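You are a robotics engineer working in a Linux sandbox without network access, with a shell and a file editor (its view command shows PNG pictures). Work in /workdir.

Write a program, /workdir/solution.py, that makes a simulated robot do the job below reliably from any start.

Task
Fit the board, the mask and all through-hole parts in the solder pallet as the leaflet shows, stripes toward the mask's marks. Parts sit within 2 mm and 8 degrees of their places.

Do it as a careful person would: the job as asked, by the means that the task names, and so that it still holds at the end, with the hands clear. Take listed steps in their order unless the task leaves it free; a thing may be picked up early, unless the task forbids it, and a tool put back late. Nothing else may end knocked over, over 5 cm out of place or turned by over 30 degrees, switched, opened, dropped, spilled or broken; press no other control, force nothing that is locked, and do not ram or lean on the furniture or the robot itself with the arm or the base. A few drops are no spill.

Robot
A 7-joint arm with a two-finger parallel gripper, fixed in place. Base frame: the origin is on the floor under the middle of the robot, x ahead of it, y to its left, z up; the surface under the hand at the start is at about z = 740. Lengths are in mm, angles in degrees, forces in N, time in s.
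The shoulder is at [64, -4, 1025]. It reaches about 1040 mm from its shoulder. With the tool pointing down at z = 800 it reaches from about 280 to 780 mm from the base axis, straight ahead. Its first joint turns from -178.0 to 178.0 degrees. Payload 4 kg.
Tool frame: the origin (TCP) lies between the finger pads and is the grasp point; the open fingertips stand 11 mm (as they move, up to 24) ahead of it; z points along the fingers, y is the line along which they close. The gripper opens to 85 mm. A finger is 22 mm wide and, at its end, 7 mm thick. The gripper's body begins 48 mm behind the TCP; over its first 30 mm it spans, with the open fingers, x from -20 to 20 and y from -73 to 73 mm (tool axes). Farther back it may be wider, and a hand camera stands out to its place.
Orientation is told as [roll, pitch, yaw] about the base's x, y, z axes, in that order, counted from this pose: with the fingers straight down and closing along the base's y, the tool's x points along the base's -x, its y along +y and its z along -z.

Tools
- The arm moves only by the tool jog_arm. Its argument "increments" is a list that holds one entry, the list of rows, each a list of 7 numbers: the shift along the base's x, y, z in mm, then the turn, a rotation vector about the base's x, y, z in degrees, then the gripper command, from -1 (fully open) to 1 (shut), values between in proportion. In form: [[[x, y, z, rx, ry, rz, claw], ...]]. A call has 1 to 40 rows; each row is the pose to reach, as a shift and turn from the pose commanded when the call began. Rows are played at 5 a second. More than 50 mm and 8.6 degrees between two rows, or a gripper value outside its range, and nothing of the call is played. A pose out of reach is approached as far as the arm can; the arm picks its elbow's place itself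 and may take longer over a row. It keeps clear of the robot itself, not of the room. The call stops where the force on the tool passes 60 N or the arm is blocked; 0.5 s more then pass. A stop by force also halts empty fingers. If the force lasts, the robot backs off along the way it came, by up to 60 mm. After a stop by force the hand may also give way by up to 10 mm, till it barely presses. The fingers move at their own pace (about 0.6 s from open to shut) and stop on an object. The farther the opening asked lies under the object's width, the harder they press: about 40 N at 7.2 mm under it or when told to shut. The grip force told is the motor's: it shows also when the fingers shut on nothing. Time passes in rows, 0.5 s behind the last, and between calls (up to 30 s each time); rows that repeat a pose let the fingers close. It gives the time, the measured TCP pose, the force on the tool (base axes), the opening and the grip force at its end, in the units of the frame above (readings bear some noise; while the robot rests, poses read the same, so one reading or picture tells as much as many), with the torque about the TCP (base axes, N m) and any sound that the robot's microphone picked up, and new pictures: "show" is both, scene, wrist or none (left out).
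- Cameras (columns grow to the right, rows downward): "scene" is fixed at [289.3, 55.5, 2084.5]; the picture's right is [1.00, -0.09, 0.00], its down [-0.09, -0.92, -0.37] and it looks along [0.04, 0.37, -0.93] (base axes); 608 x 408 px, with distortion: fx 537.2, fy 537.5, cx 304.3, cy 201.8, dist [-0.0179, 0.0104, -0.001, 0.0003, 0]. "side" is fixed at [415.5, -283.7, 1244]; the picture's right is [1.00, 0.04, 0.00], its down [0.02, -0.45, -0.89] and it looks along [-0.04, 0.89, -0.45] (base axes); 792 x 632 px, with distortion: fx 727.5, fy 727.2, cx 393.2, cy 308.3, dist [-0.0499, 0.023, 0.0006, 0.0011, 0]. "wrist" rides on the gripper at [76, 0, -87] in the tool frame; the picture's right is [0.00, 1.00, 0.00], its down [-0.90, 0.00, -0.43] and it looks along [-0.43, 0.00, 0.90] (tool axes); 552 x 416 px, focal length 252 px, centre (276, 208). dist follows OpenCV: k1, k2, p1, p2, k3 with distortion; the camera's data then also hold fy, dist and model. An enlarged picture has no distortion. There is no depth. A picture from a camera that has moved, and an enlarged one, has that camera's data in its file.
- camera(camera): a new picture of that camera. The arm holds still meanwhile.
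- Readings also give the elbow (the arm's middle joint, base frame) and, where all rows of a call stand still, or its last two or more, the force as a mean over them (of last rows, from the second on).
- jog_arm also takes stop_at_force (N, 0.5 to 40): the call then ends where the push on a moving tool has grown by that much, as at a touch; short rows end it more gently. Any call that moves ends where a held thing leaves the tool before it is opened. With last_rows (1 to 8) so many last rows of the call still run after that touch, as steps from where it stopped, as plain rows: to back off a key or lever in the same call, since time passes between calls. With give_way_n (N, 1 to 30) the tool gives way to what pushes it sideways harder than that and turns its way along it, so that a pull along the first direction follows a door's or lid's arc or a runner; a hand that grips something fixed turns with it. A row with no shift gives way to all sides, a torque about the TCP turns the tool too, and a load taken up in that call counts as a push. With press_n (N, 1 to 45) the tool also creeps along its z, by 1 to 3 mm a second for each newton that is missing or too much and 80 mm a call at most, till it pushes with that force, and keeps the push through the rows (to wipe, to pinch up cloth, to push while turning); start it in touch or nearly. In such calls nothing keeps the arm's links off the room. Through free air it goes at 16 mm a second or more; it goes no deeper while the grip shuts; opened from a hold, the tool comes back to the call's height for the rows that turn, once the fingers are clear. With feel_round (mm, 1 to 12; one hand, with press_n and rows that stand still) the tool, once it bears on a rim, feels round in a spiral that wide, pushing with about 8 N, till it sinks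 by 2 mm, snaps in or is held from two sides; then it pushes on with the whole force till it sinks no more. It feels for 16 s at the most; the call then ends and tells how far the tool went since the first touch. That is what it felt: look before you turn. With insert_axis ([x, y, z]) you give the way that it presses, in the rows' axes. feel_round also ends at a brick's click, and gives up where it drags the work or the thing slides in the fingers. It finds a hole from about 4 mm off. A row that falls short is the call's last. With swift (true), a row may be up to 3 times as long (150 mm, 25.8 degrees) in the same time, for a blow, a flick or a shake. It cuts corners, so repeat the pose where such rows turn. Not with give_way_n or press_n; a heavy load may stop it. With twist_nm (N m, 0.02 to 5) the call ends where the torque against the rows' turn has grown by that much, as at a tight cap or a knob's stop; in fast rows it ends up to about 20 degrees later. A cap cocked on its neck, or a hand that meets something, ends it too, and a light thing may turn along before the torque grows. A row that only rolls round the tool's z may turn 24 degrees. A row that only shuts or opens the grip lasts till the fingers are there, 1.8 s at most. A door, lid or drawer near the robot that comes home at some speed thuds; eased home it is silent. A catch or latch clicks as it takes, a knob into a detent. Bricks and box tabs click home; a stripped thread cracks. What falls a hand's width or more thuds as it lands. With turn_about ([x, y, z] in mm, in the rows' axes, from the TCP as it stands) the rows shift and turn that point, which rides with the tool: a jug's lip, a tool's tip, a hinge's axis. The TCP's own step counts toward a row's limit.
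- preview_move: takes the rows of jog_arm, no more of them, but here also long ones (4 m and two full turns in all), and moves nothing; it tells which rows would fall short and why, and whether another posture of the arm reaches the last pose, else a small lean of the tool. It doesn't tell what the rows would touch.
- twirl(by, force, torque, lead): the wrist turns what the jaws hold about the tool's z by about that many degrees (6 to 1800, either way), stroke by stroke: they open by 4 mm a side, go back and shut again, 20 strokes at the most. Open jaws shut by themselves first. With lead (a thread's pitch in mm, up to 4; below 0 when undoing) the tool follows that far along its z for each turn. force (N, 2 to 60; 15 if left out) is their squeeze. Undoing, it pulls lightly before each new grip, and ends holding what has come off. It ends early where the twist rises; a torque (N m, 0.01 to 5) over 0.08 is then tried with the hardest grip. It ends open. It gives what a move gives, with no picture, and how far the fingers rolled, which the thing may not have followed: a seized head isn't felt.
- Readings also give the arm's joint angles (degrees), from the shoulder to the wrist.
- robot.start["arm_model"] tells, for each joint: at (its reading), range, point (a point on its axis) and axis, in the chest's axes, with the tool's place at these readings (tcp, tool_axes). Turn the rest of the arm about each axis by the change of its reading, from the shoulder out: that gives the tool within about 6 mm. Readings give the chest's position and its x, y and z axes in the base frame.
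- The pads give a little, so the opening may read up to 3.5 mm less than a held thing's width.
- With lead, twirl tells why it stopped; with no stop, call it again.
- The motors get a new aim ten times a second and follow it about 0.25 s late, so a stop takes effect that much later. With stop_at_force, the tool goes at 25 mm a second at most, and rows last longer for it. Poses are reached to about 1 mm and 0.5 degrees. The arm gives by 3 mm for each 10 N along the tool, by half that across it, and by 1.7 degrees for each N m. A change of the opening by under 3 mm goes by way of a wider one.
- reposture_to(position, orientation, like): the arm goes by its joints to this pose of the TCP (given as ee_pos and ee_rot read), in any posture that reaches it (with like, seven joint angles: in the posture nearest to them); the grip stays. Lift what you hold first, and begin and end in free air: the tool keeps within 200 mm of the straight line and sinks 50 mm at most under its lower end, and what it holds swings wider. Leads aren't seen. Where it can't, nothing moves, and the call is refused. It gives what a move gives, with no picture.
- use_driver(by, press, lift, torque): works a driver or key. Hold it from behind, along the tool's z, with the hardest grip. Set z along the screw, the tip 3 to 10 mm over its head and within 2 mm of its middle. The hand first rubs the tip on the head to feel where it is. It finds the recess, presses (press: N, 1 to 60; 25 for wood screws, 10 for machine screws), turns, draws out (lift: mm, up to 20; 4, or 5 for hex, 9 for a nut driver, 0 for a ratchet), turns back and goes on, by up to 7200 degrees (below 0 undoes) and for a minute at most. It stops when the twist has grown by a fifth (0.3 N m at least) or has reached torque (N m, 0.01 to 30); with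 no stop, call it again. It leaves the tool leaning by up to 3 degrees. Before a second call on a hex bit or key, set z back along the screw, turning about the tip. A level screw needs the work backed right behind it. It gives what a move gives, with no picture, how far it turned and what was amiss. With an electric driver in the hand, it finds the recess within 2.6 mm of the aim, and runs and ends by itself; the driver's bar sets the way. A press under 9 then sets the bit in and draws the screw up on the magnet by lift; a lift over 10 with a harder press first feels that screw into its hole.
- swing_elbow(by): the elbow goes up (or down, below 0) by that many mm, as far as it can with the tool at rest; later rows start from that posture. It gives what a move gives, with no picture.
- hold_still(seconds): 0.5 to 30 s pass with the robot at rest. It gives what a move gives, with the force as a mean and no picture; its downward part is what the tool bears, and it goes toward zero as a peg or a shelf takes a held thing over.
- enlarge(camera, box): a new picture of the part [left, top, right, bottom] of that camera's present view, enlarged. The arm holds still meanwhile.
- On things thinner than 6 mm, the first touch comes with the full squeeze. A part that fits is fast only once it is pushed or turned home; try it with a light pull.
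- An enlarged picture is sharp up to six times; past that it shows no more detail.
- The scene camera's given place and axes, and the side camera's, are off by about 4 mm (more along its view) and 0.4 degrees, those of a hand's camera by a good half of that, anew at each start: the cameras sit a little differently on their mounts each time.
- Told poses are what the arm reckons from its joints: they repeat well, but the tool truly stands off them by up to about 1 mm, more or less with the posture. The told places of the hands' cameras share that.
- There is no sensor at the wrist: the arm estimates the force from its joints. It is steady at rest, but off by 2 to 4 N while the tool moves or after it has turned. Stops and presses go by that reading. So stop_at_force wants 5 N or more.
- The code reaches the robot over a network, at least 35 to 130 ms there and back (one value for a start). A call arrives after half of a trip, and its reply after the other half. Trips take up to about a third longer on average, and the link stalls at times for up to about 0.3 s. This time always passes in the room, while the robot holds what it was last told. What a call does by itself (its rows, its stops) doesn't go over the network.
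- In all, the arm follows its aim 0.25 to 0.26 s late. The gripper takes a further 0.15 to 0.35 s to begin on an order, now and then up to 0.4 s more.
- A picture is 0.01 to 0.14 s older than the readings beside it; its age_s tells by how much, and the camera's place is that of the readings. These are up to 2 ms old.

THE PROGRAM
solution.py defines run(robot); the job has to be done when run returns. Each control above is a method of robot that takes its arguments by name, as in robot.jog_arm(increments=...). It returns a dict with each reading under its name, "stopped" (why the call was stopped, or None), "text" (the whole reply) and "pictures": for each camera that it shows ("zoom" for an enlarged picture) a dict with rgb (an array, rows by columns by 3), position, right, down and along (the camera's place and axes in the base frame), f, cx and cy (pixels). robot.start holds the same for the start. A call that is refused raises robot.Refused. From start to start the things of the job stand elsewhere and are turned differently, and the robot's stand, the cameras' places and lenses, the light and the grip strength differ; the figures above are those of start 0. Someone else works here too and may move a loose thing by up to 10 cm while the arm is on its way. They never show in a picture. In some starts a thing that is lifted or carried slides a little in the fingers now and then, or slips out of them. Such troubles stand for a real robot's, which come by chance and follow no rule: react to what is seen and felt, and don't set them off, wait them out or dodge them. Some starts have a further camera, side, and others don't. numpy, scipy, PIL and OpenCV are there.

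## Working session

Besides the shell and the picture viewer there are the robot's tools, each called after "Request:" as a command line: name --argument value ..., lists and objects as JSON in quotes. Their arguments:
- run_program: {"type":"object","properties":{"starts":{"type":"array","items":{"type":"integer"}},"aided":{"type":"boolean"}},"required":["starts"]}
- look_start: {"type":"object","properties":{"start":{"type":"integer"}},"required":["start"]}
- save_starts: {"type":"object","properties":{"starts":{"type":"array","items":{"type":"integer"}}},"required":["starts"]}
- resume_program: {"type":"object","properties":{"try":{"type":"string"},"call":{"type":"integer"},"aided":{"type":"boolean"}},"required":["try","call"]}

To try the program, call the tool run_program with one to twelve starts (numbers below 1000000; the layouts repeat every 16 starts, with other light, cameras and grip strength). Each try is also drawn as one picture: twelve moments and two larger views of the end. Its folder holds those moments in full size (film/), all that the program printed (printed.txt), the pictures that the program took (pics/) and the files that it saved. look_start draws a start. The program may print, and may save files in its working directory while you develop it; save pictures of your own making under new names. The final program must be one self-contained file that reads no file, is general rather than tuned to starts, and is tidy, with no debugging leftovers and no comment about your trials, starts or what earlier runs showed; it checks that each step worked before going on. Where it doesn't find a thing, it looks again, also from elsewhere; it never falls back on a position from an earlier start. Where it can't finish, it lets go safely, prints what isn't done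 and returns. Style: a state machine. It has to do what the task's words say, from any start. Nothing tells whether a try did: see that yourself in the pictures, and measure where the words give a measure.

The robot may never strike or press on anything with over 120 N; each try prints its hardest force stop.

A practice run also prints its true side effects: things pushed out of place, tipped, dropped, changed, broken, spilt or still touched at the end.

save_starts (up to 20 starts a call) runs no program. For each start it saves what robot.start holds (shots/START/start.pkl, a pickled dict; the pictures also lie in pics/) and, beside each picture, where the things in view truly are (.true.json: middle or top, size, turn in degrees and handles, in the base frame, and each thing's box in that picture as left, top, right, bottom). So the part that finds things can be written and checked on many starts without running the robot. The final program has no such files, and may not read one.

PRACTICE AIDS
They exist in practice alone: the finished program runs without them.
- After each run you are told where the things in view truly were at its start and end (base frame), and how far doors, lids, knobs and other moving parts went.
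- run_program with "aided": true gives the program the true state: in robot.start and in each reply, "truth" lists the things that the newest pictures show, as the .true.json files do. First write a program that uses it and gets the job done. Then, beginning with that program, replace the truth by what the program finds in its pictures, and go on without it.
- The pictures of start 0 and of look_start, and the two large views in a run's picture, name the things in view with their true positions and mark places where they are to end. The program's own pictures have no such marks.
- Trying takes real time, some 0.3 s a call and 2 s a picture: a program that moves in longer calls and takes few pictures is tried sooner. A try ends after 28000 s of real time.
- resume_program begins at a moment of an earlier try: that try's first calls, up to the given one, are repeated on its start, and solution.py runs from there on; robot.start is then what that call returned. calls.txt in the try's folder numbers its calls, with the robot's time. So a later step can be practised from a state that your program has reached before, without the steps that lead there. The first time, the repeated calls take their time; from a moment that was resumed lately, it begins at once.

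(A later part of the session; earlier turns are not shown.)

```bash
cd /workdir && cat src/b_shapes.py
```

```text
# ---------------------------------------------------------------- what the things look like

BENCH, WHITE, BLACK, SLATE = (105, 140, 180), (228, 226, 224), (38, 38, 40), (72, 72, 76)
GREEN, BEIGE, YELLOW, RED = (60, 145, 105), (222, 188, 122), (222, 186, 45), (232, 90, 60)
BLUE, PURPLE, GREY, COPPER = (52, 105, 165), (92, 48, 118), (135, 137, 140), (115, 78, 35)
METAL = (175, 175, 175)


class Shape:
    """A thing's edges, coloured surface spots and solids, in its own frame.

    An edge sample holds: point, tangent, the direction midway between its two faces' normals,
    half the angle between these, the radius of its rounding, and its weight as a crease.
    """

    def __init__(self, size, colour, step):
        self.size, self.colour = np.array(size, float), colour
        self.middle = self.size[2] / 2 * Z
        self.step = step
        self.edges = np.zeros((0, 12))
        self.spots = np.zeros((0, 9))
        self.solids = []
        self.plan, self.cargo = [], []
        self.handle = None
        self.pins = np.zeros((0, 3))
        self.stripe = None
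        self.round = False
        self.wobble = 0.3

    def add_edges(self, points, tangents, outward, half, radius, crease):
        n = len(points)
        columns = [np.broadcast_to(v, (n, 3)) for v in (points, tangents, outward)]
        rest = np.tile([np.radians(half), radius, crease], (n, 1))
        self.edges = np.vstack([self.edges, np.hstack(columns + [rest])])

    def add_spots(self, points, normals, colour):
        columns = [np.broadcast_to(v, (len(points), 3)) for v in (points, normals, colour)]
        self.spots = np.vstack([self.spots, np.hstack(columns)])

    def line(self, a, b, outward, half=0, radius=0, crease=1):
        a, b = np.array(a, float), np.array(b, float)
        n = max(1, int(round(norm(b - a) / self.step)))
        points = a + (b - a) * ((np.arange(n) + 0.75) / (n + 0.5))[:, None]
        self.add_edges(points, unit(b - a), unit(outward), half, radius, crease)

    def circle(self, x, y, z, r, slope=90, half=0, radius=0, crease=1):
        n = max(8, int(2 * np.pi * r / self.step))
        out = heading(np.arange(n) * 360 / n)
        outward = out * np.cos(np.radians(slope)) + Z * np.sin(np.radians(slope))
        self.add_edges((x, y, z) + r * out, np.cross(Z, out), outward, half, radius, crease)

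    def frame(self, x, y, z, length, width, slope=90, half=0, crease=1):
        for out in (X, Y, -X, -Y):
            middle = (x, y, z) + out * (length / 2, width / 2, 0)
            along = np.cross(Z, out) * (length / 2, width / 2, 0)
            outward = out * np.cos(np.radians(slope)) + Z * np.sin(np.radians(slope))
            self.line(middle - along, middle + along, outward, half, 0, crease)

    def patch(self, middle, size):
        counts = np.maximum(1, np.round(np.array(size) / (2 * self.step))).astype(int)
        return middle + lattice(*[((np.arange(n) + 1) / (n + 1) - 0.5) * s
                                  for n, s in zip(counts, size)])

    def erase(self, x, y, z, length, width):
        inside = abs(self.spots[:, :3] - (x, y, z)) < (length / 2 + 1, width / 2 + 1, 1)
        self.spots = self.spots[~inside.all(1)]

    def mark(self, x, y, z, length, width, colour):
        self.frame(x, y, z, length, width)
        self.erase(x, y, z, length, width)
        points = self.patch((x, y, z), (length, width, 0))
        self.add_spots(points, Z, colour)
        self.plan.append((x, y, length, width, False, colour))
        return points, colour

    def block(self, x, y, z, size, colour, radius=0, crease=0.4, feet=True):
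        half = np.array(size) / 2
        middle = np.array([x, y, z + half[2]])
        for i, j, k in ((0, 1, 2), (1, 2, 0), (2, 0, 1)):
            along, u, v = np.eye(3)[[i, j, k]]
            for s, t in product((-1, 1), repeat=2):
                out = s * u + t * v
                if feet or out[2] >= 0:
                    at, run = middle + out * (half - radius), along * (half - radius)
                    self.line(at - run, at + run, out, 45, radius, crease)
            for s in (-1, 1):
                self.add_spots(self.patch(middle + s * along * half, (u + v) * size), s * along, colour)
        self.solids.append((middle, half, False))
        self.plan.append((x, y, size[0], size[1], False, colour))
        return self.solids[-1]

    def pinned(self, places):
        self.pins = np.array([(x, y, -PIN) for x, y in places])
        for end, out in product(self.pins, (X, Y, -X, -Y)):
            self.line(end + PIN * Z, end, out, 45, 0.5, 0)
        return self

    def skin(self, step):
        """Points all over the solids and at the pins' ends."""
        points = [self.pins]
        for middle, half, is_round in self.solids:
            cube = lattice(*[np.linspace(-1, 1, min(int(2 * h / step) + 2, 12)) for h in half])
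            cube = cube[abs(cube).max(1) == 1]
            if is_round:
                cube[:, :2] /= np.maximum(norm(cube[:, :2]), 1)[:, None]
            points.append(middle + half * cube)
        return np.vstack(points)

    @staticmethod
    def colour_from_above(x, y, plan):
        image = np.empty(x.shape + (3,), np.float32)
        image[:] = BENCH
        for cx, cy, length, width, is_round, colour in plan:
            u, v = abs(x - cx) / (length / 2), abs(y - cy) / (width / 2)
            image[(np.hypot(u, v) if is_round else np.maximum(u, v)) < 1] = colour
        return image

    def top_view(self, pixel, margin=14):
        """The thing on the bench, seen from above: rows run along y, columns along x."""
        cells = 2 * np.ceil((self.size[:2] / 2 + margin) / pixel).astype(int) + 1
        x, y = np.meshgrid(*[(np.arange(3 * n) - (3 * n - 1) / 2) * pixel / 3 for n in cells])
        image = self.colour_from_above(x, y, self.plan + self.cargo)
        return cv2.resize(image, tuple(map(int, cells)), interpolation=cv2.INTER_AREA)

    def distance(self, points):
        """How far these points lie outside the solids (below zero: inside)."""
        nearest = np.full(points.shape[:-1], np.inf)
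        for middle, half, is_round in self.solids:
            d = abs(points - middle)
            d = np.stack([norm(d[..., :2]), d[..., 2]], -1) - half[1:] if is_round else d - half
            nearest = np.minimum(nearest, norm(np.maximum(d, 0)) + np.minimum(d.max(-1), 0))
        return nearest

    def hides(self, points, eye, margin):
        """Which of the points lie behind a solid, grown by the margin, as seen from the eye."""
        hidden = np.zeros(len(points), bool)
        ray = eye - points + 1e-9
        for middle, half, is_round in self.solids:
            start, grown = points - middle, np.maximum(half + margin, 0.05)
            a, b = (-grown - start) / ray, (grown - start) / ray
            enter, leave = np.minimum(a, b).max(1), np.maximum(a, b).min(1)
            if is_round:
                speed = dot(ray[:, :2], ray[:, :2])
                nearest = -dot(start[:, :2], ray[:, :2]) / speed
                miss = norm(start[:, :2] + nearest[:, None] * ray[:, :2])
                chord = np.sqrt(np.maximum(grown[0] ** 2 - miss ** 2, 0) / speed)
                enter, leave = np.maximum(enter, nearest - chord), np.minimum(leave, nearest + chord)
            hidden |= np.maximum(enter, 0) < np.minimum(leave, 1)
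        return hidden


BENCH_HEIGHT = 740.0
CLEAR = BENCH_HEIGHT + 56
PIN = 3.8
PALLET_TOP, BOARD_TOP, MASK_TOP, TRAY_TOP, GUIDES = 10.0, 1.6, 8.0, 9.0, 13.5
HEAT_SINK = (-32, 8)

# The leaflet's steps 4 to 10: kind of part, its slot in the tray, its window in the mask.
LEAFLET = [
    ("transformer", (-79, 72), (-78, 48)),
    ("large capacitor", (-79, 18), (-22, 48)),
    ("large capacitor", (-25, 18), (24, 48)),
    ("large capacitor", (29, 18), (70, 48)),
    ("purple capacitor", (41, 72), (54, 8)),
    ("purple capacitor", (83, 72), (88, 8)),
    ("ring choke", (-11, 72), (-80, 8)),
    ("film capacitor", (81, 18), (-84, -25)),
    ("film capacitor", (81, -24), (-42, -25)),
    ("relay", (-79, -24), (0, -25)),
    ("relay", (-25, -24), (84, -25)),
    ("relay", (29, -24), (42, -25)),
    ("screw terminal", (-79, -64), (-42, -59)),
    ("screw terminal", (-25, -64), (0, -59)),
    ("screw terminal", (29, -64), (42, -59)),
]


def box_part(size, colour, radius):
    shape = Shape(size, colour, 1.2)
    shape.handle = shape.block(0, 0, 0, size, colour, radius, 0.15)
    return shape


def transformer():
    shape = box_part((41, 35, 30), BLUE, 1.5)
    shape.stripe = shape.mark(0, 8.1, 30.1, 34.4, 13.3, WHITE)
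    return shape.pinned([(-15, -12.5), (15, -12.5), (-10, 12.5), (10, 12.5)])


def relay():
    shape = box_part((29, 15, 22), BLACK, 0.8)
    shape.erase(2, 0, 22, 18, 8)
    shape.stripe = shape.mark(-11, 0, 22.1, 4.4, 13.3, WHITE)
    return shape.pinned(product((-12, 12), (-4, 4)))


def screw_terminal():
    shape = box_part((23, 13, 20), GREY, 0.8)
    shape.erase(0, 1, 20, 22, 4)
    shape.stripe = shape.mark(0, -4.9, 20.2, 22.7, 2.4, RED)
    for x in (-7.6, 0, 7.6):
        shape.circle(x, 1.4, 20.5, 2.5, crease=0.3)
        shape.frame(x, 1.4, 20.5, 4.5, 0.8, crease=0.5)
        entry = (x, -6.5, 12.2) + np.array([X + Z, X - Z, -X - Z, Z - X]) * (2.3, 0, 3.2)
        for a, b in zip(entry, np.roll(entry, 1, 0)):
            shape.line(a, b, -Y, crease=0.7)
        shape.spots[(abs(shape.spots[:, :3] - entry.mean(0)) < (2.3, 0.1, 3.2)).all(1), 6:] = BLACK
    return shape.pinned([(-7.6, 0), (0, 0), (7.6, 0)])


def film_capacitor():
    shape = box_part((26, 12, 21), YELLOW, 1.2)
    for x, y in product((-11.6, 11.6), (-4.9, 4.9)):
        shape.circle(x, y, 0, 0.8, -90)
    return shape.pinned([(-10, 0), (10, 0)])


def capacitor(radius, height, lid, colour, pitch):
    shape = Shape((2 * radius, 2 * radius, height), colour, 1.2)
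    shape.round, shape.lid = True, lid
    shape.handle = (shape.middle, shape.size / 2, True)
    shape.solids.append(shape.handle)
    shape.circle(0, 0, height - 1.6, radius - 1.6, 45, 45, 1.6, 0)
    shape.circle(0, 0, 1.6, radius - 1.6, -45, 45, 1.6, 0)
    shape.circle(0, 0, 3.6, radius, 0, crease=0.2)
    shape.circle(0, 0, height + 0.1, lid)
    for out in (X, Y, -X, -Y):
        shape.line(4 * Z, (height - 2) * Z, out, 45, radius, 0)
    for angle in range(0, 360, 20):
        out, shade = heading(angle), WHITE if abs(angle - 180) < 30 else colour
        shape.add_spots(radius * out + np.linspace(2.5, height - 2.5, 11)[:, None] * Z, out, shade)
        shape.add_spots([0.8 * radius * out, 0.45 * radius * out], -Z, colour)
        shape.add_spots([(lid + 1.2) * out + height * Z], Z, shade)
        shape.add_spots([0.7 * lid * heading(angle + 7) + height * Z], Z, METAL)
    return shape.pinned([(-pitch / 2, 0), (pitch / 2, 0)])


def ring_choke():
    shape = Shape((30, 18, 33.5), COPPER, 1.2)
    shape.block(0, 0, 0, (30, 18, 8), BLACK, 0.8)
    hub = 19 * Z
    out = heading(np.arange(-40, 221, 10))[:, [0, 2, 1]]
    bare = (abs(out[:, 0]) < 0.3)[:, None]
    for side in (Y, -Y):
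        shape.add_edges(hub + np.where(bare, 9.2, 10) * out, np.cross(Y, out), unit(out + side), 45, 4.6, 0)
    for normal in (out, unit(out + Y), unit(out - Y), Y, -Y):
        shape.add_spots(hub + 10 * out + 4.5 * normal, normal, np.where(bare, (55, 115, 65), COPPER))
    shape.solids += [(hub, np.array(half), False) for half in ((14, 3, 4), (10, 4.5, 10), (4, 3, 14))]
    shape.handle, shape.wobble = (15 * Z, np.array([14.4, 5, 7]), False), 4
    return shape.pinned(product((-10, 10), (-6, 6)))


PARTS = {
    "transformer": transformer(),
    "large capacitor": capacitor(12.5, 36, 9.55, BLACK, 10),
    "purple capacitor": capacitor(9, 28, 6.05, PURPLE, 7.5),
    "ring choke": ring_choke(),
    "film capacitor": film_capacitor(),
    "relay": relay(),
    "screw terminal": screw_terminal(),
}


def pallet():
    shape = Shape((270, 190, PALLET_TOP), SLATE, 2.5)
    top = PALLET_TOP
    shape.plan += [(0, 0, 270, 190, False, SLATE), (0, 3, 196, 132, False, BENCH),
                   (0, -89, 90, 7, False, GREY)]
    shape.frame(0, 3, top, 195.8, 131.8, 135, 45, 0.7)
    shape.stripe = shape.mark(-100.2, -89, top, 34.8, 8.4, YELLOW)
    for s, inner in ((-1, 63), (1, 69)):
        shape.line((-120, 95 * s, top), (120, 95 * s, top), s * Y + Z, 45, 0, 0)
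        shape.solids.append((np.array([0, s * (95 + inner) / 2, top / 2]),
                             np.array([135, (95 - inner) / 2, top / 2]), False))
        shape.solids.append((np.array([116.5 * s, 0, top / 2]), np.array([18.5, 95, top / 2]), False))
        shape.block(129.2 * s, 0, top, (9.6, 187, 9.2), WHITE, 0.5, 0, feet=False)
        for t in (-1, 1):
            x, y, z = 117.3 * s, 82.3 * t, top + GUIDES
            shape.line((x, 54 * t, z), (x, 75 * t, z), s * X + Z, 45, 0, 0)
            shape.line((88 * s, y, z), (x, y, z), t * Y + Z, 45, 0, 0)
            for cx, cy, length, width in ((113.8, 64.3, 7, 22), (102.6, 78.8, 29.4, 7)):
                shape.plan.append((cx * s, cy * t, length, width, False, WHITE))
                shape.solids.append((np.array([cx * s, cy * t, top + GUIDES / 2]),
                                     np.array([length, width, GUIDES]) / 2, False))
    return shape


def board():
    shape = Shape((220, 150, BOARD_TOP), GREEN, 2.5)
    shape.block(0, 0, 0, shape.size, GREEN, 0, 0.5, feet=False)
    shape.stripe = shape.mark(-90, -67.5, BOARD_TOP + 0.1, 13, 9, YELLOW)
    for fin in spread(14, 14 / 3):
        for side in (-1, 1):
            for a, b in ((-8, -2.5), (2.5, 8)):
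                x = HEAT_SINK[0] + fin + side
                shape.line((x, HEAT_SINK[1] + a, 27.6), (x, HEAT_SINK[1] + b, 27.6), Z + side * X, 45, 0, 0)
    shape.handle = (np.array([*HEAT_SINK, 14.6]), np.array([15, 8, 13]), False)
    shape.solids.append(shape.handle)
    shape.plan.append((*HEAT_SINK, 30, 16, False, METAL))
    return shape


def mask():
    shape = Shape((220, 150, MASK_TOP), BEIGE, 2.5)
    top = MASK_TOP
    shape.block(0, 0, 0, shape.size, BEIGE, 0, 0.5, feet=False)
    shape.plan.append((*HEAT_SINK, 34, 20, False, BENCH))
    for kind, _, (x, y) in LEAFLET:
        part = PARTS[kind]
        length, width = part.size[:2]
        shape.plan.append((x, y, length, width, part.round, BENCH))
        shape.erase(x, y, top, length + 5, width + 5)
        if part.round:
            shape.circle(x, y, top, length / 2 + 2.3, crease=0.6)
        else:
            shape.frame(x, y, top, length + 4.6, width + 4.6, crease=0.6)
        if part.round or kind == "relay":
            shape.mark(x - length / 2 - 4.6, y, top + 0.1, 3.2, 9.2, WHITE)
        if kind == "screw terminal":
            shape.mark(x, -70.4, top + 0.1, 21, 3, RED)
    shape.handle = shape.block(12, 8, top, (30, 11, 20), BLACK, 1.5, 0, feet=False)
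    return shape


def tray():
    shape = Shape((230, 210, TRAY_TOP), WHITE, 2.5)
    shape.block(0, 0, 0, shape.size, WHITE, 0, 0.7, feet=False)
    for kind, (x, y), _ in LEAFLET:
        part = PARTS[kind]
        shape.cargo.append((x, y, *part.size[:2] + 4, part.round, (part.spots[:, 6:].mean(0) + WHITE) / 2))
    return shape


PLATES = {"pallet": pallet(), "board": board(), "mask": mask(), "tray": tray()}


def clearance(points, obstacles):
    """The smallest gap between these points and the bench or an obstacle, given as (shape, pose)."""
    gap = points[:, 2].min() - BENCH_HEIGHT
    points = points[points[:, 2] < CLEAR + 15]
    for shape, at in obstacles:
        near = points[norm(points - apply(at, shape.middle)) < norm(shape.size) / 2 + 10]
        if len(near):
            gap = min(gap, shape.distance(apply(inverse(at), near)).min())
    return gap


# ---------------------------------------------------------------- the hand

OPEN = 85.0
DOWN = np.diag([-1.0, 1, -1, 1])
CAMERA_BODY = ((66, -16, -120), (104, 16, -88))


def fingertip(opening):
    """How far the fingertips stand ahead of the TCP."""
    return np.sqrt(57.15 ** 2 - (opening / 2 - 5.3) ** 2) - 32.6


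@lru_cache(None)
def hand_shape(opening, *extras):
    """The gripper as boxes in the tool frame."""
    tip, y = fingertip(opening), opening / 2
    boxes = [((-20, -40, -100), (20, 40, -49)), ((-38, -38, -300), (38, 38, -98)),
             ((-54, -22, -124), (-30, 22, -82)), *extras]
    for s in (-1, 1):
        for half, inner, outer, front, back in ((11, 0, 7, 0, 38), (7.5, 7, 12.3, 6.5, 9), (7.5, 7, 13.4, 9, 40),
                                                (14, 0, 14, 39, 58), (14, 14, 32, 44, 60), (20, -5, 42, 60, 80)):
            boxes.append(((-half, s * (y + inner), tip - back), (half, s * min(y + outer, 76), tip - front)))
        boxes.append(((-14, s * 20, -90), (14, s * 74, -55)))
    shape = Shape((0, 0, 0), BLACK, 1)
    shape.solids = [((a + b) / 2, abs(a - b) / 2, False) for a, b in np.array(boxes, float)]
    return shape


@lru_cache(None)
def hand_skin(opening):
    return hand_shape(opening, CAMERA_BODY).skin(3.5)
```

```bash
cd /workdir && cat src/g_job.py
```

```text
# ---------------------------------------------------------------- the state machine

ATTEMPTS = 12


class Job:
    """Each state is a method that does one step, checks it and returns the next state."""

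    def __init__(self, robot):
        self.robot = robot
        self.arm = Arm(robot)
        self.bench = Bench(self.arm)
        self.steps = [self.bench.board, self.bench.mask, *self.bench.parts]
        self.attempts = Counter()
        self.thing = self.grip = self.berth = self.held = None
        self.berths, self.jams = [], 0
        self.ready = self.inspected = False

    def run(self):
        state = self.survey
        while state:
            try:
                state = state()
            except Slipped:
                state = self.after_slip
            except (Blocked, self.robot.Refused):
                endings = {self.set_down: self.retire, self.retire: self.report}
                state = endings.get(state, self.back_off)

    def may_try(self, what):
        self.attempts[what] += 1
        return self.attempts[what] <= ATTEMPTS

    def hold(self, at):
        self.held = inverse(self.arm.tool) @ at
        self.arm.load = apply(self.held, self.thing.shape.skin(8))

    def tool_for(self, at):
        return at @ inverse(self.held)

    def height_left(self):
        return self.arm.tool[2, 3] - self.tool_for(self.berth.at)[2, 3]

    def survey(self):
        """Finds the pallet, board, mask and tray roughly."""
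        bench, view = self.bench, self.arm.overview()
        for plate in bench.plates:
            at = bench.spot(plate, view)
            if at is not None:
                bench.note(plate, at)
        if not bench.locate_plate(bench.pallet):
            return self.retire
        bench.fence_off(view)
        return self.calibrate

    def calibrate(self):
        bench = self.bench
        if bench.calibrate():
            self.ready = bench.locate_plate(bench.tray)
            return self.choose if self.ready else self.retire
        return self.calibrate if self.may_try("calibrate") and bench.locate_plate(bench.pallet) else self.retire

    def choose(self):
        """Takes up the leaflet's first step that isn't done."""
        undone = [thing for thing in self.steps if not thing.fitted]
        self.thing = next((t for t in undone if self.attempts[t] < ATTEMPTS or not t.is_part), None)
        if self.thing is None:
            return self.retire if self.inspected else self.inspect
        if self.attempts[self.thing] >= ATTEMPTS:
            return self.retire
        return self.approach if self.thing.in_tray else self.locate

    def locate(self):
        """Looks for the thing where it was last known to be."""
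        bench, thing = self.bench, self.thing
        self.arm.withdraw()
        if thing.in_tray:
            bench.locate_plate(bench.tray)
        found = bench.identify(thing, thing.middle) if thing.is_part else bench.locate_plate(thing)
        return self.assess if found else self.search

    def search(self):
        self.arm.withdraw()
        if self.bench.search(self.thing):
            return self.assess
        self.attempts[self.thing] += ATTEMPTS // 2
        return self.choose

    def assess(self):
        """Sees whether the thing that was found is in its place already."""
        thing = self.thing
        thing.in_tray = False
        thing.fitted = self.bench.is_seated(thing, thing.at)
        return self.choose if thing.fitted else self.approach

    def approach(self):
        """Plans the grip and brings the open hand over the thing."""
        arm, bench, thing = self.arm, self.bench, self.thing
        if not self.may_try(thing):
            return self.choose
        self.berths = list(bench.berths(thing))
        self.grip, self.berth = choose_grip(thing.shape, thing.at, self.berths, bench.besides(thing), bench.fence)
        if self.grip is None:
            self.attempts[thing] += 2
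            return self.locate
        arm.opening, planned = self.grip.opening, thing.at
        arm.travel(arm.hover(thing.at @ self.grip.tool))
        if not bench.confirm(thing):
            return self.locate
        return self.grasp if apart(planned, thing.at)[1] < 15 else self.approach

    def grasp(self):
        arm, thing, grip = self.arm, self.thing, self.grip
        if not arm.lower(thing.at @ grip.tool) or not self.bench.confirm(thing):
            return self.locate
        distance, angle = apart(arm.tool, thing.at @ grip.tool)
        if angle > 15:
            return self.locate
        if distance > 1.5 or angle > 2:
            arm.lower(thing.at @ grip.tool)
        arm.set_fingers(0)
        if abs(arm.width - grip.width) > 4:
            arm.set_fingers(grip.opening)
            return self.locate
        self.hold(squared(thing.at, thing.shape, arm.tool))
        thing.in_tray, self.inspected, self.jams = False, False, 0
        return self.carry

    def carry(self):
        """Takes the thing over its berth; a plate stays to one side, so that the pallet shows."""
        arm, goal = self.arm, self.berth.at
        if not self.thing.is_part:
            goal = pose(-65 * unit(self.tool_for(goal)[:3, 0] * (1, 1, 0))) @ goal
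        arm.slide(raised(arm.aim, 8), 4)
        arm.travel(arm.cleared(self.tool_for(goal)))
        return self.align

    def align(self):
        """Measures how the thing sits in the fingers and where its berth is."""
        arm, bench, thing = self.arm, self.bench, self.thing
        view, aimed = arm.look(), self.berth.at
        self.hold(bench.in_hand(thing, view, arm.tool @ self.held, self.jams > 0))
        view.screens.append((thing.shape, arm.tool @ self.held))
        thing.at, plate = arm.tool @ self.held, self.berth.plate
        seen = bench.track_tray(view) if plate is bench.tray else bench.track_pallet(view, thing)
        if not seen and not bench.locate_plate(plate):
            return self.set_down
        self.berth = choose_berth(self.held, round(arm.width), self.berth, self.berths,
                                  bench.besides(thing), bench.fence)
        return self.carry if apart(aimed, self.berth.at)[0] > 8 and self.may_try(thing) else self.insert

    def insert(self):
        arm, seated = self.arm, self.tool_for(self.berth.at)
        arm.travel(arm.cleared(seated))
        if arm.lower(raised(seated, 15)):
            arm.lower(raised(seated, -2), 2, 18)
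        return self.release if self.height_left() < 1.8 else self.coax

    def coax(self):
        """Feels for the holes. If that fails it lifts and looks again, and at last lets go to grip anew."""
        if self.thing.is_part and tilt_of(self.berth.at) < 5 and self.height_left() < MASK_TOP + 2:
            self.arm.feel_in()
        self.jams += 1
        tolerated = (2.3, 2.3, 6, MASK_TOP + PIN + 6)[min(self.jams, 4) - 1]
        if self.height_left() < tolerated:
            return self.release
        return self.carry if self.jams < 6 else self.set_down

    def release(self):
        arm, thing = self.arm, self.thing
        width = round(arm.width)
        thing.at = self.berth.at
        _, tool = letting_go(arm.tool, width, self.bench.besides(thing))
        arm.slide(arm.tool)
        arm.opening, arm.load = width + LET_GO, None
        arm.play([arm.aim] * 2 + [tool] * 2)
        arm.slide(arm.cleared(raised(tool, 20)), 8)
        if self.jams:
            arm.settle()
        return self.locate if self.berth.detour else self.verify

    def verify(self):
        arm, bench, thing = self.arm, self.bench, self.thing
        if thing.is_part:
            thing.fitted = bench.track_pallet(arm.look()) and bench.sits(thing, [arm.look(thing.middle)])
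        else:
            arm.opening = OPEN
            view = bench.view_of(bench.pallet.at)
            if bench.track_pallet(view):
                at, share = fit([view], thing.shape, bench.seat_of(thing), LOOSE, COARSE, bench.besides(thing))
                thing.fitted = share > MATCH and bench.is_seated(thing, at)
        thing.at = bench.seat_of(thing)
        return self.choose

    def after_slip(self):
        arm = self.arm
        self.thing.at = levelled(arm.tool @ self.held, BENCH_HEIGHT)
        arm.load, arm.opening = None, self.grip.opening
        arm.slide(raised(arm.aim, 20), 8)
        return self.locate

    def back_off(self):
        """Draws the arm back after a move that failed, and takes up the step again."""
        if not self.may_try("move"):
            return self.set_down
        self.arm.unwind()
        if self.arm.load is not None:
            return self.carry
        self.attempts[self.thing] += 2
        return self.choose if self.ready else self.survey

    def inspect(self):
        """Looks over all the parts from both sides; those that don't sit right are taken up again."""
        arm, bench, views = self.arm, self.bench, []
        arm.withdraw()
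        for sideways in (-15, 15):
            arm.travel(arm.vantage(bench.pallet.middle, 250, 0, 15, sideways))
            bench.track_pallet(arm.look())
            views.append(arm.look(bench.pallet.middle, 2))
        for part in bench.parts:
            part.fitted = part.fitted and bench.sits(part, views)
        self.inspected = True
        return self.choose

    def set_down(self):
        """Lowers what the hand holds until it touches, and lets go."""
        arm = self.arm
        if arm.load is not None:
            height = apply(arm.tool, arm.load)[:, 2].min() - BENCH_HEIGHT
            arm.lower(raised(arm.tool, -height - 2), 3, 10)
            arm.set_fingers(arm.width + LET_GO)
        return self.retire

    def retire(self):
        self.arm.withdraw()
        self.arm.park(50)
        return self.report

    def report(self):
        undone = [thing.name for thing in self.steps if not thing.fitted]
        print("Not fitted: " + ", ".join(undone) if undone else "All is fitted.")


def run(robot):
    Job(robot).run()
```

```bash
cd /workdir && cat src/c_vision.py
```

```text
# ---------------------------------------------------------------- pictures


def toned(rgb):
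    """Colours on a scale where brightness and colour cast come down to an offset."""
    return np.log(np.asarray(rgb, np.float32) + 30)


def vivid(tones):
    """Tones in which the hue counts for more than the brightness."""
    return tones - 0.65 * tones.mean(-1, keepdims=True)


def camera_pose(picture):
    m = np.eye(4)
    axes = np.array([picture[k] for k in ("right", "down", "along")], float).T
    m[:3, :3] = Rotation.from_matrix(axes).as_matrix()
    m[:3, 3] = picture["position"]
    return m


def lookup(image, pixels):
    flat = pixels.reshape(-1, 2).astype(np.float32)
    grid = np.pad(flat, ((0, -len(flat) % 512), (0, 0))).reshape(-1, 512, 2)
    values = cv2.remap(image, grid, None, cv2.INTER_LINEAR, borderMode=cv2.BORDER_REPLICATE)
    return values.reshape(grid.size // 2, -1)[:len(flat)].reshape(pixels.shape[:-1] + (-1,))


class View:
    """A picture with its camera's pose and the things, as (shape, pose), that may hide others."""

    def __init__(self, picture, camera, screens=()):
        self.camera, self.screens = camera, list(screens)
        self.eye = camera[:3, 3]
        self.focal = np.array([picture["f"], picture.get("fy", picture["f"])], float)
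        self.centre = np.array([picture["cx"], picture["cy"]]) - 0.5
        smooth = cv2.GaussianBlur(np.asarray(picture["rgb"], np.float32), (0, 0), 0.8)
        self.tone = toned(smooth)
        self.limits = np.array(self.tone.shape[1::-1])
        self.slopes = [cv2.Scharr(smooth, -1, *order, scale=1 / 32) for order in ((1, 0), (0, 1))]
        self.faint = max(0.6, 2.5 * float(np.median(norm(self.slopes[0][::3, ::3]))))

    def project(self, points):
        seen = (points - self.eye) @ self.camera[:3, :3]
        return self.centre + self.focal * seen[..., :2] / np.maximum(seen[..., 2:], 1)

    def scale(self, point):
        """Pixels per mm at this point."""
        return self.focal[0] / max((point - self.eye) @ self.camera[:3, 2], 20)

    def shows(self, points, others=()):
        pixels = self.project(points)
        shown = ((pixels > 2) & (pixels < self.limits - 3)).all(-1)
        for shape, at in [*self.screens, *others]:
            back = inverse(at)
            shown[shown] = ~shape.hides(apply(back, points[shown]), apply(back, self.eye), 0.4)
        return shown

    def colours(self, points):
        return lookup(self.tone, self.project(points))

    def contour(self, shape, at, others=()):
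        """The shape's visible edge points in its own frame, their picture normals and weights."""
        edges = shape.edges
        points, tangents, outward, (half, radius, crease) = edges[:, :3], edges[:, 3:6], edges[:, 6:9], edges[:, 9:].T
        eye = apply(inverse(at), self.eye)
        ray = unit(eye - points)
        side = np.cross(tangents, ray)
        angle = np.arccos(np.clip(dot(ray, outward) / np.maximum(norm(side), 1e-6), -1, 1))
        rim = abs(angle - np.pi / 2) < half
        weights = np.where(rim, 1, np.where(angle + half < np.radians(80), crease, 0)) * (norm(side) > 0.25)
        side = unit(side) * np.sign(dot(side, outward))[:, None]
        points = points + radius[:, None] * np.where(rim[:, None], side, outward)
        keep = np.flatnonzero(weights > 0)
        keep = keep[~shape.hides(points[keep], eye, -0.7)]
        keep = keep[self.shows(apply(at, points[keep]), others)]
        points, tangents = points[keep], tangents[keep]
        run = unit(self.project(apply(at, points + 0.1 * tangents)) - self.project(apply(at, points)))
        return points, run[:, ::-1] * (-1, 1), weights[keep]

    def contrast(self, pixels, normals):
        """How fast the colour changes across and along edges that have these normals."""
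        gx, gy = (lookup(slope, pixels) for slope in self.slopes)
        nx, ny = normals[..., :1].astype(np.float32), normals[..., 1:].astype(np.float32)
        return norm(gx * nx + gy * ny), norm(gy * nx - gx * ny)

    def nearest_edges(self, pixels, normals, reach):
        """The offset to the likeliest edge along each normal, and how well that edge shows."""
        steps = spread(max(reach, 2.5), 0.5)
        across, along = self.contrast(pixels[:, None] + steps[:, None] * normals[:, None], normals[:, None])
        before, here, after = across[:, :-2], across[:, 1:-1], across[:, 2:]
        peak = (here >= before) & (here > after) & (here > 2 * along[:, 1:-1]) & (here > self.faint)
        merit = peak * np.sqrt(here) * np.exp(-1.5 * (steps[1:-1] / steps[-1]) ** 2)
        rows, best = np.arange(len(pixels)), merit.argmax(1) + 1
        a, b, c = (across[rows, np.clip(best + k, 0, len(steps) - 1)] for k in (-2, 0, 2))
        fine = np.clip(0.5 * (a - c) / np.minimum(a - 2 * b + c, -1e-6), -0.5, 0.5)
        return steps[best] + fine, (merit.max(1) > 0) * b / (b + 1.5 * self.faint)

    def surface(self, shape, at, others=()):
        """The colours seen at the shape's visible spots, and those expected there."""
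        points, normals = shape.spots[:, :3], shape.spots[:, 3:6]
        eye = apply(inverse(at), self.eye)
        keep = np.flatnonzero(dot(unit(eye - points), normals) > 0.3)
        keep = keep[~shape.hides(points[keep], eye, -0.7)]
        keep = keep[self.shows(apply(at, points[keep]), others)]
        if not len(keep):
            return np.zeros((2, 0, 3))
        return self.colours(apply(at, points[keep])), toned(shape.spots[keep, 6:])

    def likeness(self, shape, at, others=()):
        """How well the colours seen on the shape agree with its own, up to 1."""
        seen, expected = self.surface(shape, at, others)
        return (1 / (1 + (norm(vivid(seen - expected)) / 0.45) ** 4)).sum() / (len(seen) + 1)


def match_plate(view, shape, around, half, yaws, pixel):
    """Searches a square of the bench for a flat thing; gives its pose and the match, up to 1."""
    template = vivid(toned(shape.top_view(pixel)))
    rows, columns = template.shape[:2]
    xs = spread(half + columns // 2 * pixel, pixel)
    ys = spread(half + rows // 2 * pixel, pixel)
    radius = np.hypot(xs[-1], ys[-1])
    span = spread(radius, pixel / 2)
    ground = lattice(span, span, [shape.size[2]]) + around
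    plan = vivid(view.colours(ground)).reshape(len(span), len(span), 3)
    coarse = ground.reshape(len(span), len(span), 3)[::4, ::4]
    shown = view.shows(coarse.reshape(-1, 3)).reshape(coarse.shape[:2])
    if not shown.any():
        return pose(around), 0
    shown = np.kron(shown, np.ones((4, 4), bool))[:len(span), :len(span)]
    plan[~shown] = plan[shown].mean(0)
    plan = cv2.GaussianBlur(plan, (0, 0), 0.8)
    cells = lattice(ys, xs, [0])[:, [1, 0, 2]]
    best = pose(around), -1
    for yaw in yaws:
        where = (apply(pose(turn=yaw * Z), cells)[:, 1::-1] - span[0]) / (pixel / 2)
        image = lookup(plan, where).reshape(len(ys), len(xs), 3)
        _, score, _, (u, v) = cv2.minMaxLoc(cv2.matchTemplate(image, template, cv2.TM_CCOEFF_NORMED))
        if score > best[1]:
            best = pose(around, yaw * Z) @ pose((xs[u + columns // 2], ys[v + rows // 2], 0)), score
    return best


def fit(views, shape, guess, freedom, reaches, others=(), axes=None, prior=None):
    """Draws a shape's edges onto those in the views; gives its pose and the share that matches.

    freedom holds the likely errors of the prior (the guess, if none is given): three shifts of
    the shape's middle and three turns, along the given axes or those of the base.
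    """
    axes = np.eye(3) if axes is None else axes[:3, :3]
    prior = guess if prior is None else prior
    stiffness = np.kron(np.eye(2), axes.T) / np.array(freedom, float)[:, None]
    stiffness = stiffness.T @ stiffness
    at, share = guess, 0
    for reach in reaches:
        middle = apply(at, shape.middle)
        jacobians, offsets, weights, expected, slacks = [], [], [], [], []
        for view in views:
            points, normals, weight = view.contour(shape, at, others)
            if len(points) < 8:
                continue
            points, scale = apply(at, points), view.scale(middle)
            pixels = view.project(points)
            offset, strength = view.nearest_edges(pixels, normals, reach * scale)
            pull = np.stack([dot(view.project(points + 0.01 * e) - pixels, normals) for e in (X, Y, Z)], 1) / 0.01
            jacobians.append(np.hstack([pull, np.radians(np.cross(points - middle, pull))]) / scale)
            offsets.append(offset / scale)
            weights.append(weight * strength)
            expected.append(weight)
            slacks.append(np.full(len(points), 0.28 + 0.7 / scale))
        if not jacobians:
            return at, 0
        jacobian, offset, weight, expected, slack = map(np.concatenate, (jacobians, offsets, weights, expected, slacks))
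        strain = np.r_[middle - apply(prior, shape.middle), turn_of(at @ inverse(prior))]
        step = np.zeros(6)
        for tolerance in np.array([1, 0.7, 0.5, 0.35, 0.3, 0.3]) * reach:
            misfit = (offset - jacobian @ step) / np.maximum(tolerance, 0.6 * slack)
            trust = weight / (1 + misfit ** 2) ** 2 / (1.25 * slack) ** 2
            step = np.linalg.solve((jacobian.T * trust) @ jacobian + stiffness,
                                   (jacobian.T * trust) @ offset - stiffness @ strain)
        at = pose(step[:3]) @ turned(at, step[3:], middle)
        share = expected[(weight > 0) & (abs(offset - jacobian @ step) < slack)].sum() / expected.sum()
    return at, share


def best_poses(views, shape, poses, shifts, others, count):
    """Tries each pose at each shift and gives those whose edges show best."""
    ranked = []
    for at in poses:
        score, expected = np.zeros(len(shifts)), 10
        for view in views:
            points, normals, weights = view.contour(shape, at, others)
            some = slice(None, None, len(points) // 120 + 1)
            if len(points):
                pixels = view.project(apply(at, points[some]) + shifts[:, None])
                across, along = view.contrast(pixels, normals[some])
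                score += np.maximum(across - 1.5 * along, 0) / (across + 3 * view.faint) @ weights[some]
                expected += weights[some].sum()
        ranked.append((score.max() / expected, pose(shifts[score.argmax()]) @ at))
    return [at for _, at in sorted(ranked, key=lambda entry: -entry[0])[:count]]


def can_turned(view, shape, at, others=()):
    """A capacitor's pose, turned about its axis to the stripe on its rim and the cross on its lid."""
    top, angles = shape.size[2] * Z, np.arange(360)
    rim = apply(at, top + (shape.lid + 1) * heading(angles))
    shown = view.shows(rim, others)
    if shown.mean() < 0.7 or unit(view.eye - apply(at, top)) @ at[:3, 2] < 0.2:
        return None
    light = view.colours(rim)[:, 1]
    light = np.where(shown, light - np.median(light[shown]), 0)
    lit = (abs(wrapped(angles[:, None] - angles)) <= 32) @ np.minimum(light, 0.6 * light.max()) / 65
    if lit.max() < 0.12:
        return None
    turns = angles[lit.argmax()] - 180 + spread(15, 0.5)
    arms = heading(turns[:, None, None] + 90 * np.arange(4)[:, None]) * np.linspace(2, 0.65 * shape.lid, 8)[:, None]
    cross = view.colours(apply(at, top + arms)).mean((1, 2, 3))
    dark = np.maximum((cross.min() + cross.max()) / 2 - cross, 1e-6)
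    return at @ pose(turn=np.average(turns, weights=dark) * Z)


def stripe_turned(view, shape, at, others=()):
    """A part's pose, turned to where its stripe shows; None if the stripe doesn't show."""
    if shape.round:
        return can_turned(view, shape, at, others)
    if shape.stripe is None:
        return at
    points, colour = shape.stripe
    flipped = at @ pose(turn=180 * Z)
    shown = view.shows(apply(at, points), others) & view.shows(apply(flipped, points), others)
    if not shown.any() or unit(view.eye - apply(at, points[0])) @ at[:3, 2] < 0.2:
        return None
    seen = (view.colours(apply(at, points[shown])) - view.colours(apply(flipped, points[shown]))).mean(0)
    expected = toned(colour) - toned(shape.colour)
    match = seen @ expected / (expected @ expected)
    return at if match > 0.1 else flipped if match < -0.1 else None


def mount_error(sights, shape, guess):
    """The wrist camera's error on its mount, from fits, as (view, pose), of one level thing.

    Also gives the thing's pose and by how much the worst view disagrees.
    """
    marks = []
    for view, at in sights:
        points, normals, _ = view.contour(shape, at)
        marks.append((view, points[::4], normals[::4], view.project(apply(at, points[::4]))))

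    def unpacked(x):
        return pose(x[:3], x[3:6]), guess @ pose(x[6:9], x[9] * Z), x[10:].reshape(-1, 3)

    def errors(x):
        error, at, play = unpacked(x)
        out = [x[:6] / (3, 3, 6, 0.4, 0.4, 0.4), x[8:9], play.ravel() / 0.3]
        for (view, points, normals, pixels), shift in zip(marks, play):
            seen = view.camera @ inverse(view.camera @ error) @ pose(shift) @ at
            out.append(dot(view.project(apply(seen, points)) - pixels, normals))
        return np.concatenate(out)

    error, at, play = unpacked(least_squares(errors, np.zeros(10 + 3 * len(marks)), method="lm").x)
    return error, at, norm(play).max()


# ---------------------------------------------------------------- looking for a thing that has fallen


def local_mean(image, weight, width):
    """The weighted mean of an image around each pixel, over about that many pixels."""
    weight = weight[..., None].astype(np.float32)
    sums = cv2.resize(np.dstack([image * weight, weight]), None, fx=0.25, fy=0.25, interpolation=cv2.INTER_AREA)
    sums = cv2.GaussianBlur(sums, (0, 0), width / 4) + 0.01 * sums.mean((0, 1))
    return cv2.resize(sums[..., :3] / np.maximum(sums[..., 3:], 1e-9), image.shape[1::-1])


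def disc(radius):
    return cv2.getStructuringElement(cv2.MORPH_ELLIPSE, (2 * max(round(radius), 1) + 1,) * 2)


class Clues:
    """For each pixel of a view and each colour of a shape: does it speak for the shape (up to 0.5)
    or against it (down to -0.5)? It does so by its colour and by differing from what should be there.
    """

    def __init__(self, view, shape, around, others):
        self.view, self.shape = view, shape
        self.distance, scale = norm(around - view.eye), view.scale(around) / 2
        seen, size = vivid(view.tone[::2, ::2]), norm(shape.size) * scale
        pixels = 2 * np.dstack(np.meshgrid(*map(np.arange, seen.shape[1::-1])))
        rays = np.dstack([(pixels - view.centre) / view.focal, np.ones(seen.shape[:2])]) @ view.camera[:3, :3].T

        def plane(height):
            return view.eye + rays * (height + 0.6 - view.eye[2]) / np.minimum(rays[..., 2:], -0.05)

        surfaces = [(BENCH, view.shows(plane(BENCH_HEIGHT), others))]
        for plate, at in others:
            if plate in PLATES.values():
                points = plane(at[2, 3] + plate.size[2])
                x, y, _ = np.moveaxis(apply(inverse(at), points), -1, 0)
                bare = (plate.colour_from_above(x, y, plate.plan) == plate.colour).all(-1)
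                surfaces.append((plate.colour, bare & view.shows(points, others)))
        strange = np.zeros(seen.shape[:2], np.float32)
        for colour, where in surfaces:
            where = cv2.erode(where.astype(np.uint8), disc(1.5 * scale)) > 0
            like = where & (norm(seen - vivid(toned(colour))) < 0.5)
            if like.sum() > 30:
                usual = np.median(seen[like], 0)
                for limit in (0.18, 0.13, 0.1):
                    usual = local_mean(seen, where & (norm(seen - usual) < limit), 0.6 * size)
                strange[where] = 0.5 - 1 / (1 + (norm(seen - usual)[where] / 0.16) ** 4)
        usable = view.shows(plane(BENCH_HEIGHT), [other for other in others if other[0] in PARTS.values()])
        blobs = cv2.morphologyEx((strange > 0).astype(np.uint8), cv2.MORPH_OPEN, disc(3 * scale))
        _, labels, stats, _ = cv2.connectedComponentsWithStats(blobs)
        usable &= (labels == 0) | (norm(stats[:, 2:4]) < 2.5 * size)[labels]
        self.colours = np.unique(shape.spots[:, 6:], axis=0)
        own = 1 / (1 + (norm(seen - vivid(toned(self.colours))[:, None, None]) / 0.4) ** 4) - 0.5
        self.maps = (usable * (0.6 * strange + 0.4 * own)).astype(np.float32)
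        self.haze = cv2.GaussianBlur(self.maps[norm(self.colours - shape.colour).argmin()], (0, 0), size / 8)

    def near(self, points):
        """How much speaks for the shape around these points, whichever way it lies."""
        return lookup(self.haze, self.view.project(points) / 2)[..., 0] * self.view.shows(points)

    def weigh(self, spots, poses):
        """What speaks for each of the poses, summed over the spots that the camera sees."""
        points = spots[:, :3] @ poses[:, :3, :3].transpose(0, 2, 1) + poses[:, None, :3, 3]
        eyes = (self.view.eye - poses[:, None, :3, 3]) @ poses[:, :3, :3]
        rays = eyes - spots[:, :3]
        area = np.maximum(dot(spots[:, 3:6], rays), 0) * self.distance ** 2 / norm(rays) ** 3
        if len(self.shape.solids) > 2:
            i, j = np.nonzero(area)
            area[i, j] *= ~self.shape.hides(spots[j, :3], eyes[i, 0], -1.5)
        cells = np.clip(self.view.project(points) / 2 + 0.5, 0, np.array(self.maps.shape[:0:-1]) - 1).astype(int)
        colour = (spots[:, None, 6:] == self.colours).all(-1).argmax(1)
        return 4 * (area * self.maps[colour, cells[..., 1], cells[..., 0]]).mean(1)


def resting_turns(shape):
    """The ways a thing may come to lie, but for its turn about the vertical."""
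    if shape in PLATES.values():
        return [np.eye(4)]
    sides = [pose(turn=90 * X) @ pose(turn=spin * Z) for spin in range(0, 360, 90)]
    return [np.eye(4), pose(turn=180 * X), *sides]


def likely_poses(clues, shape, place, resting):
    """A few distinct poses near a place that agree with the clues, found by hill climbing from many starts."""
    chance = np.random.default_rng(0)
    spots = chance.permutation(shape.spots)
    size, n = norm(shape.size), 400

    def shaken(poses, shifts, turns):
        out = poses.copy()
        out[:, :3, :3] = Rotation.from_rotvec(turns, degrees=True).as_matrix() @ poses[:, :3, :3]
        out[:, :3, 3] += shifts + (poses - out)[:, :3, :3] @ shape.middle
        lowest = (out[:, 2, :3] @ spots[:150, :3].T).min(1)
        out[:, 2, 3] = np.clip(out[:, 2, 3], BENCH_HEIGHT - lowest, CLEAR - 8 - lowest)
        return out

    poses = np.tile(pose(place) @ resting @ pose(-shape.middle), (n, 1, 1))
    poses = shaken(poses, chance.normal(0, (size / 6, size / 6, 6), (n, 3)), chance.uniform(0, 360, (n, 1)) * Z)
    for step in np.geomspace(1, 0.14, 6):
        n = len(poses)
        some = spots[:np.clip(30000 // n, 120, 900)]
        merits = sum(clue.weigh(some, poses) for clue in clues)
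        for _ in range(round(5 / step)):
            trials = shaken(poses, *chance.normal(0, step, (2, n, 3)) * [[[size / 14]], [[12]]])
            new = sum(clue.weigh(some, trials) for clue in clues)
            poses, merits = np.where((new > merits)[:, None, None], trials, poses), np.maximum(new, merits)
        poses = poses[np.argsort(-merits)[:n // 2]]
    distinct = []
    for at in poses:
        if all(apart(at, other)[1] > 10 for other in distinct):
            distinct.append(at)
    return distinct[:3]


def edges_explained(views, shape, at, share, others):
    """A merit that grows with the length of the edges that match and falls with that of the rest."""
    shown = np.mean([view.contour(shape, at, others)[2].sum() for view in views])
    return (share - 0.4) * shown * shape.step / (2.8 * norm(shape.size))


def find_pose(views, shape, place, others, guesses):
    """The pose of a thing that lies anyhow near a place, the share of its edges that match, and a merit."""
    clues = [Clues(view, shape, place, others) for view in views]
    solid = [other for other in others if other[0] is not PLATES["mask"]]
    reaches = np.geomspace(norm(shape.size) / 50 + 2, 0.7, 6)

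    def tried(start):
        at, share = fit(views, shape, start, (4, 4, 4, 10, 10, 10), reaches, others)
        sunk = -min(clearance(apply(at, shape.skin(8)), ()), clearance(apply(at, shape.spots[:, :3]), solid))
        support = np.mean([clue.weigh(shape.spots, at[None]) for clue in clues])
        return at, share, edges_explained(views, shape, at, share, others) + 2 * support - 0.1 * max(sunk - 1.5, 0)

    def best(starts):
        return max(map(tried, starts), key=lambda result: result[2])

    restings = resting_turns(shape)
    at = best([*guesses, *(at for resting in restings for at in likely_poses(clues, shape, place, resting))])[0]
    spins = [pose(turn=spin * Z) for spin in range(0, 360, 45 if shape.round else 180)]
    return best(at @ pose(shape.middle) @ over @ spin @ pose(-shape.middle) for over in restings[:2] for spin in spins)
```

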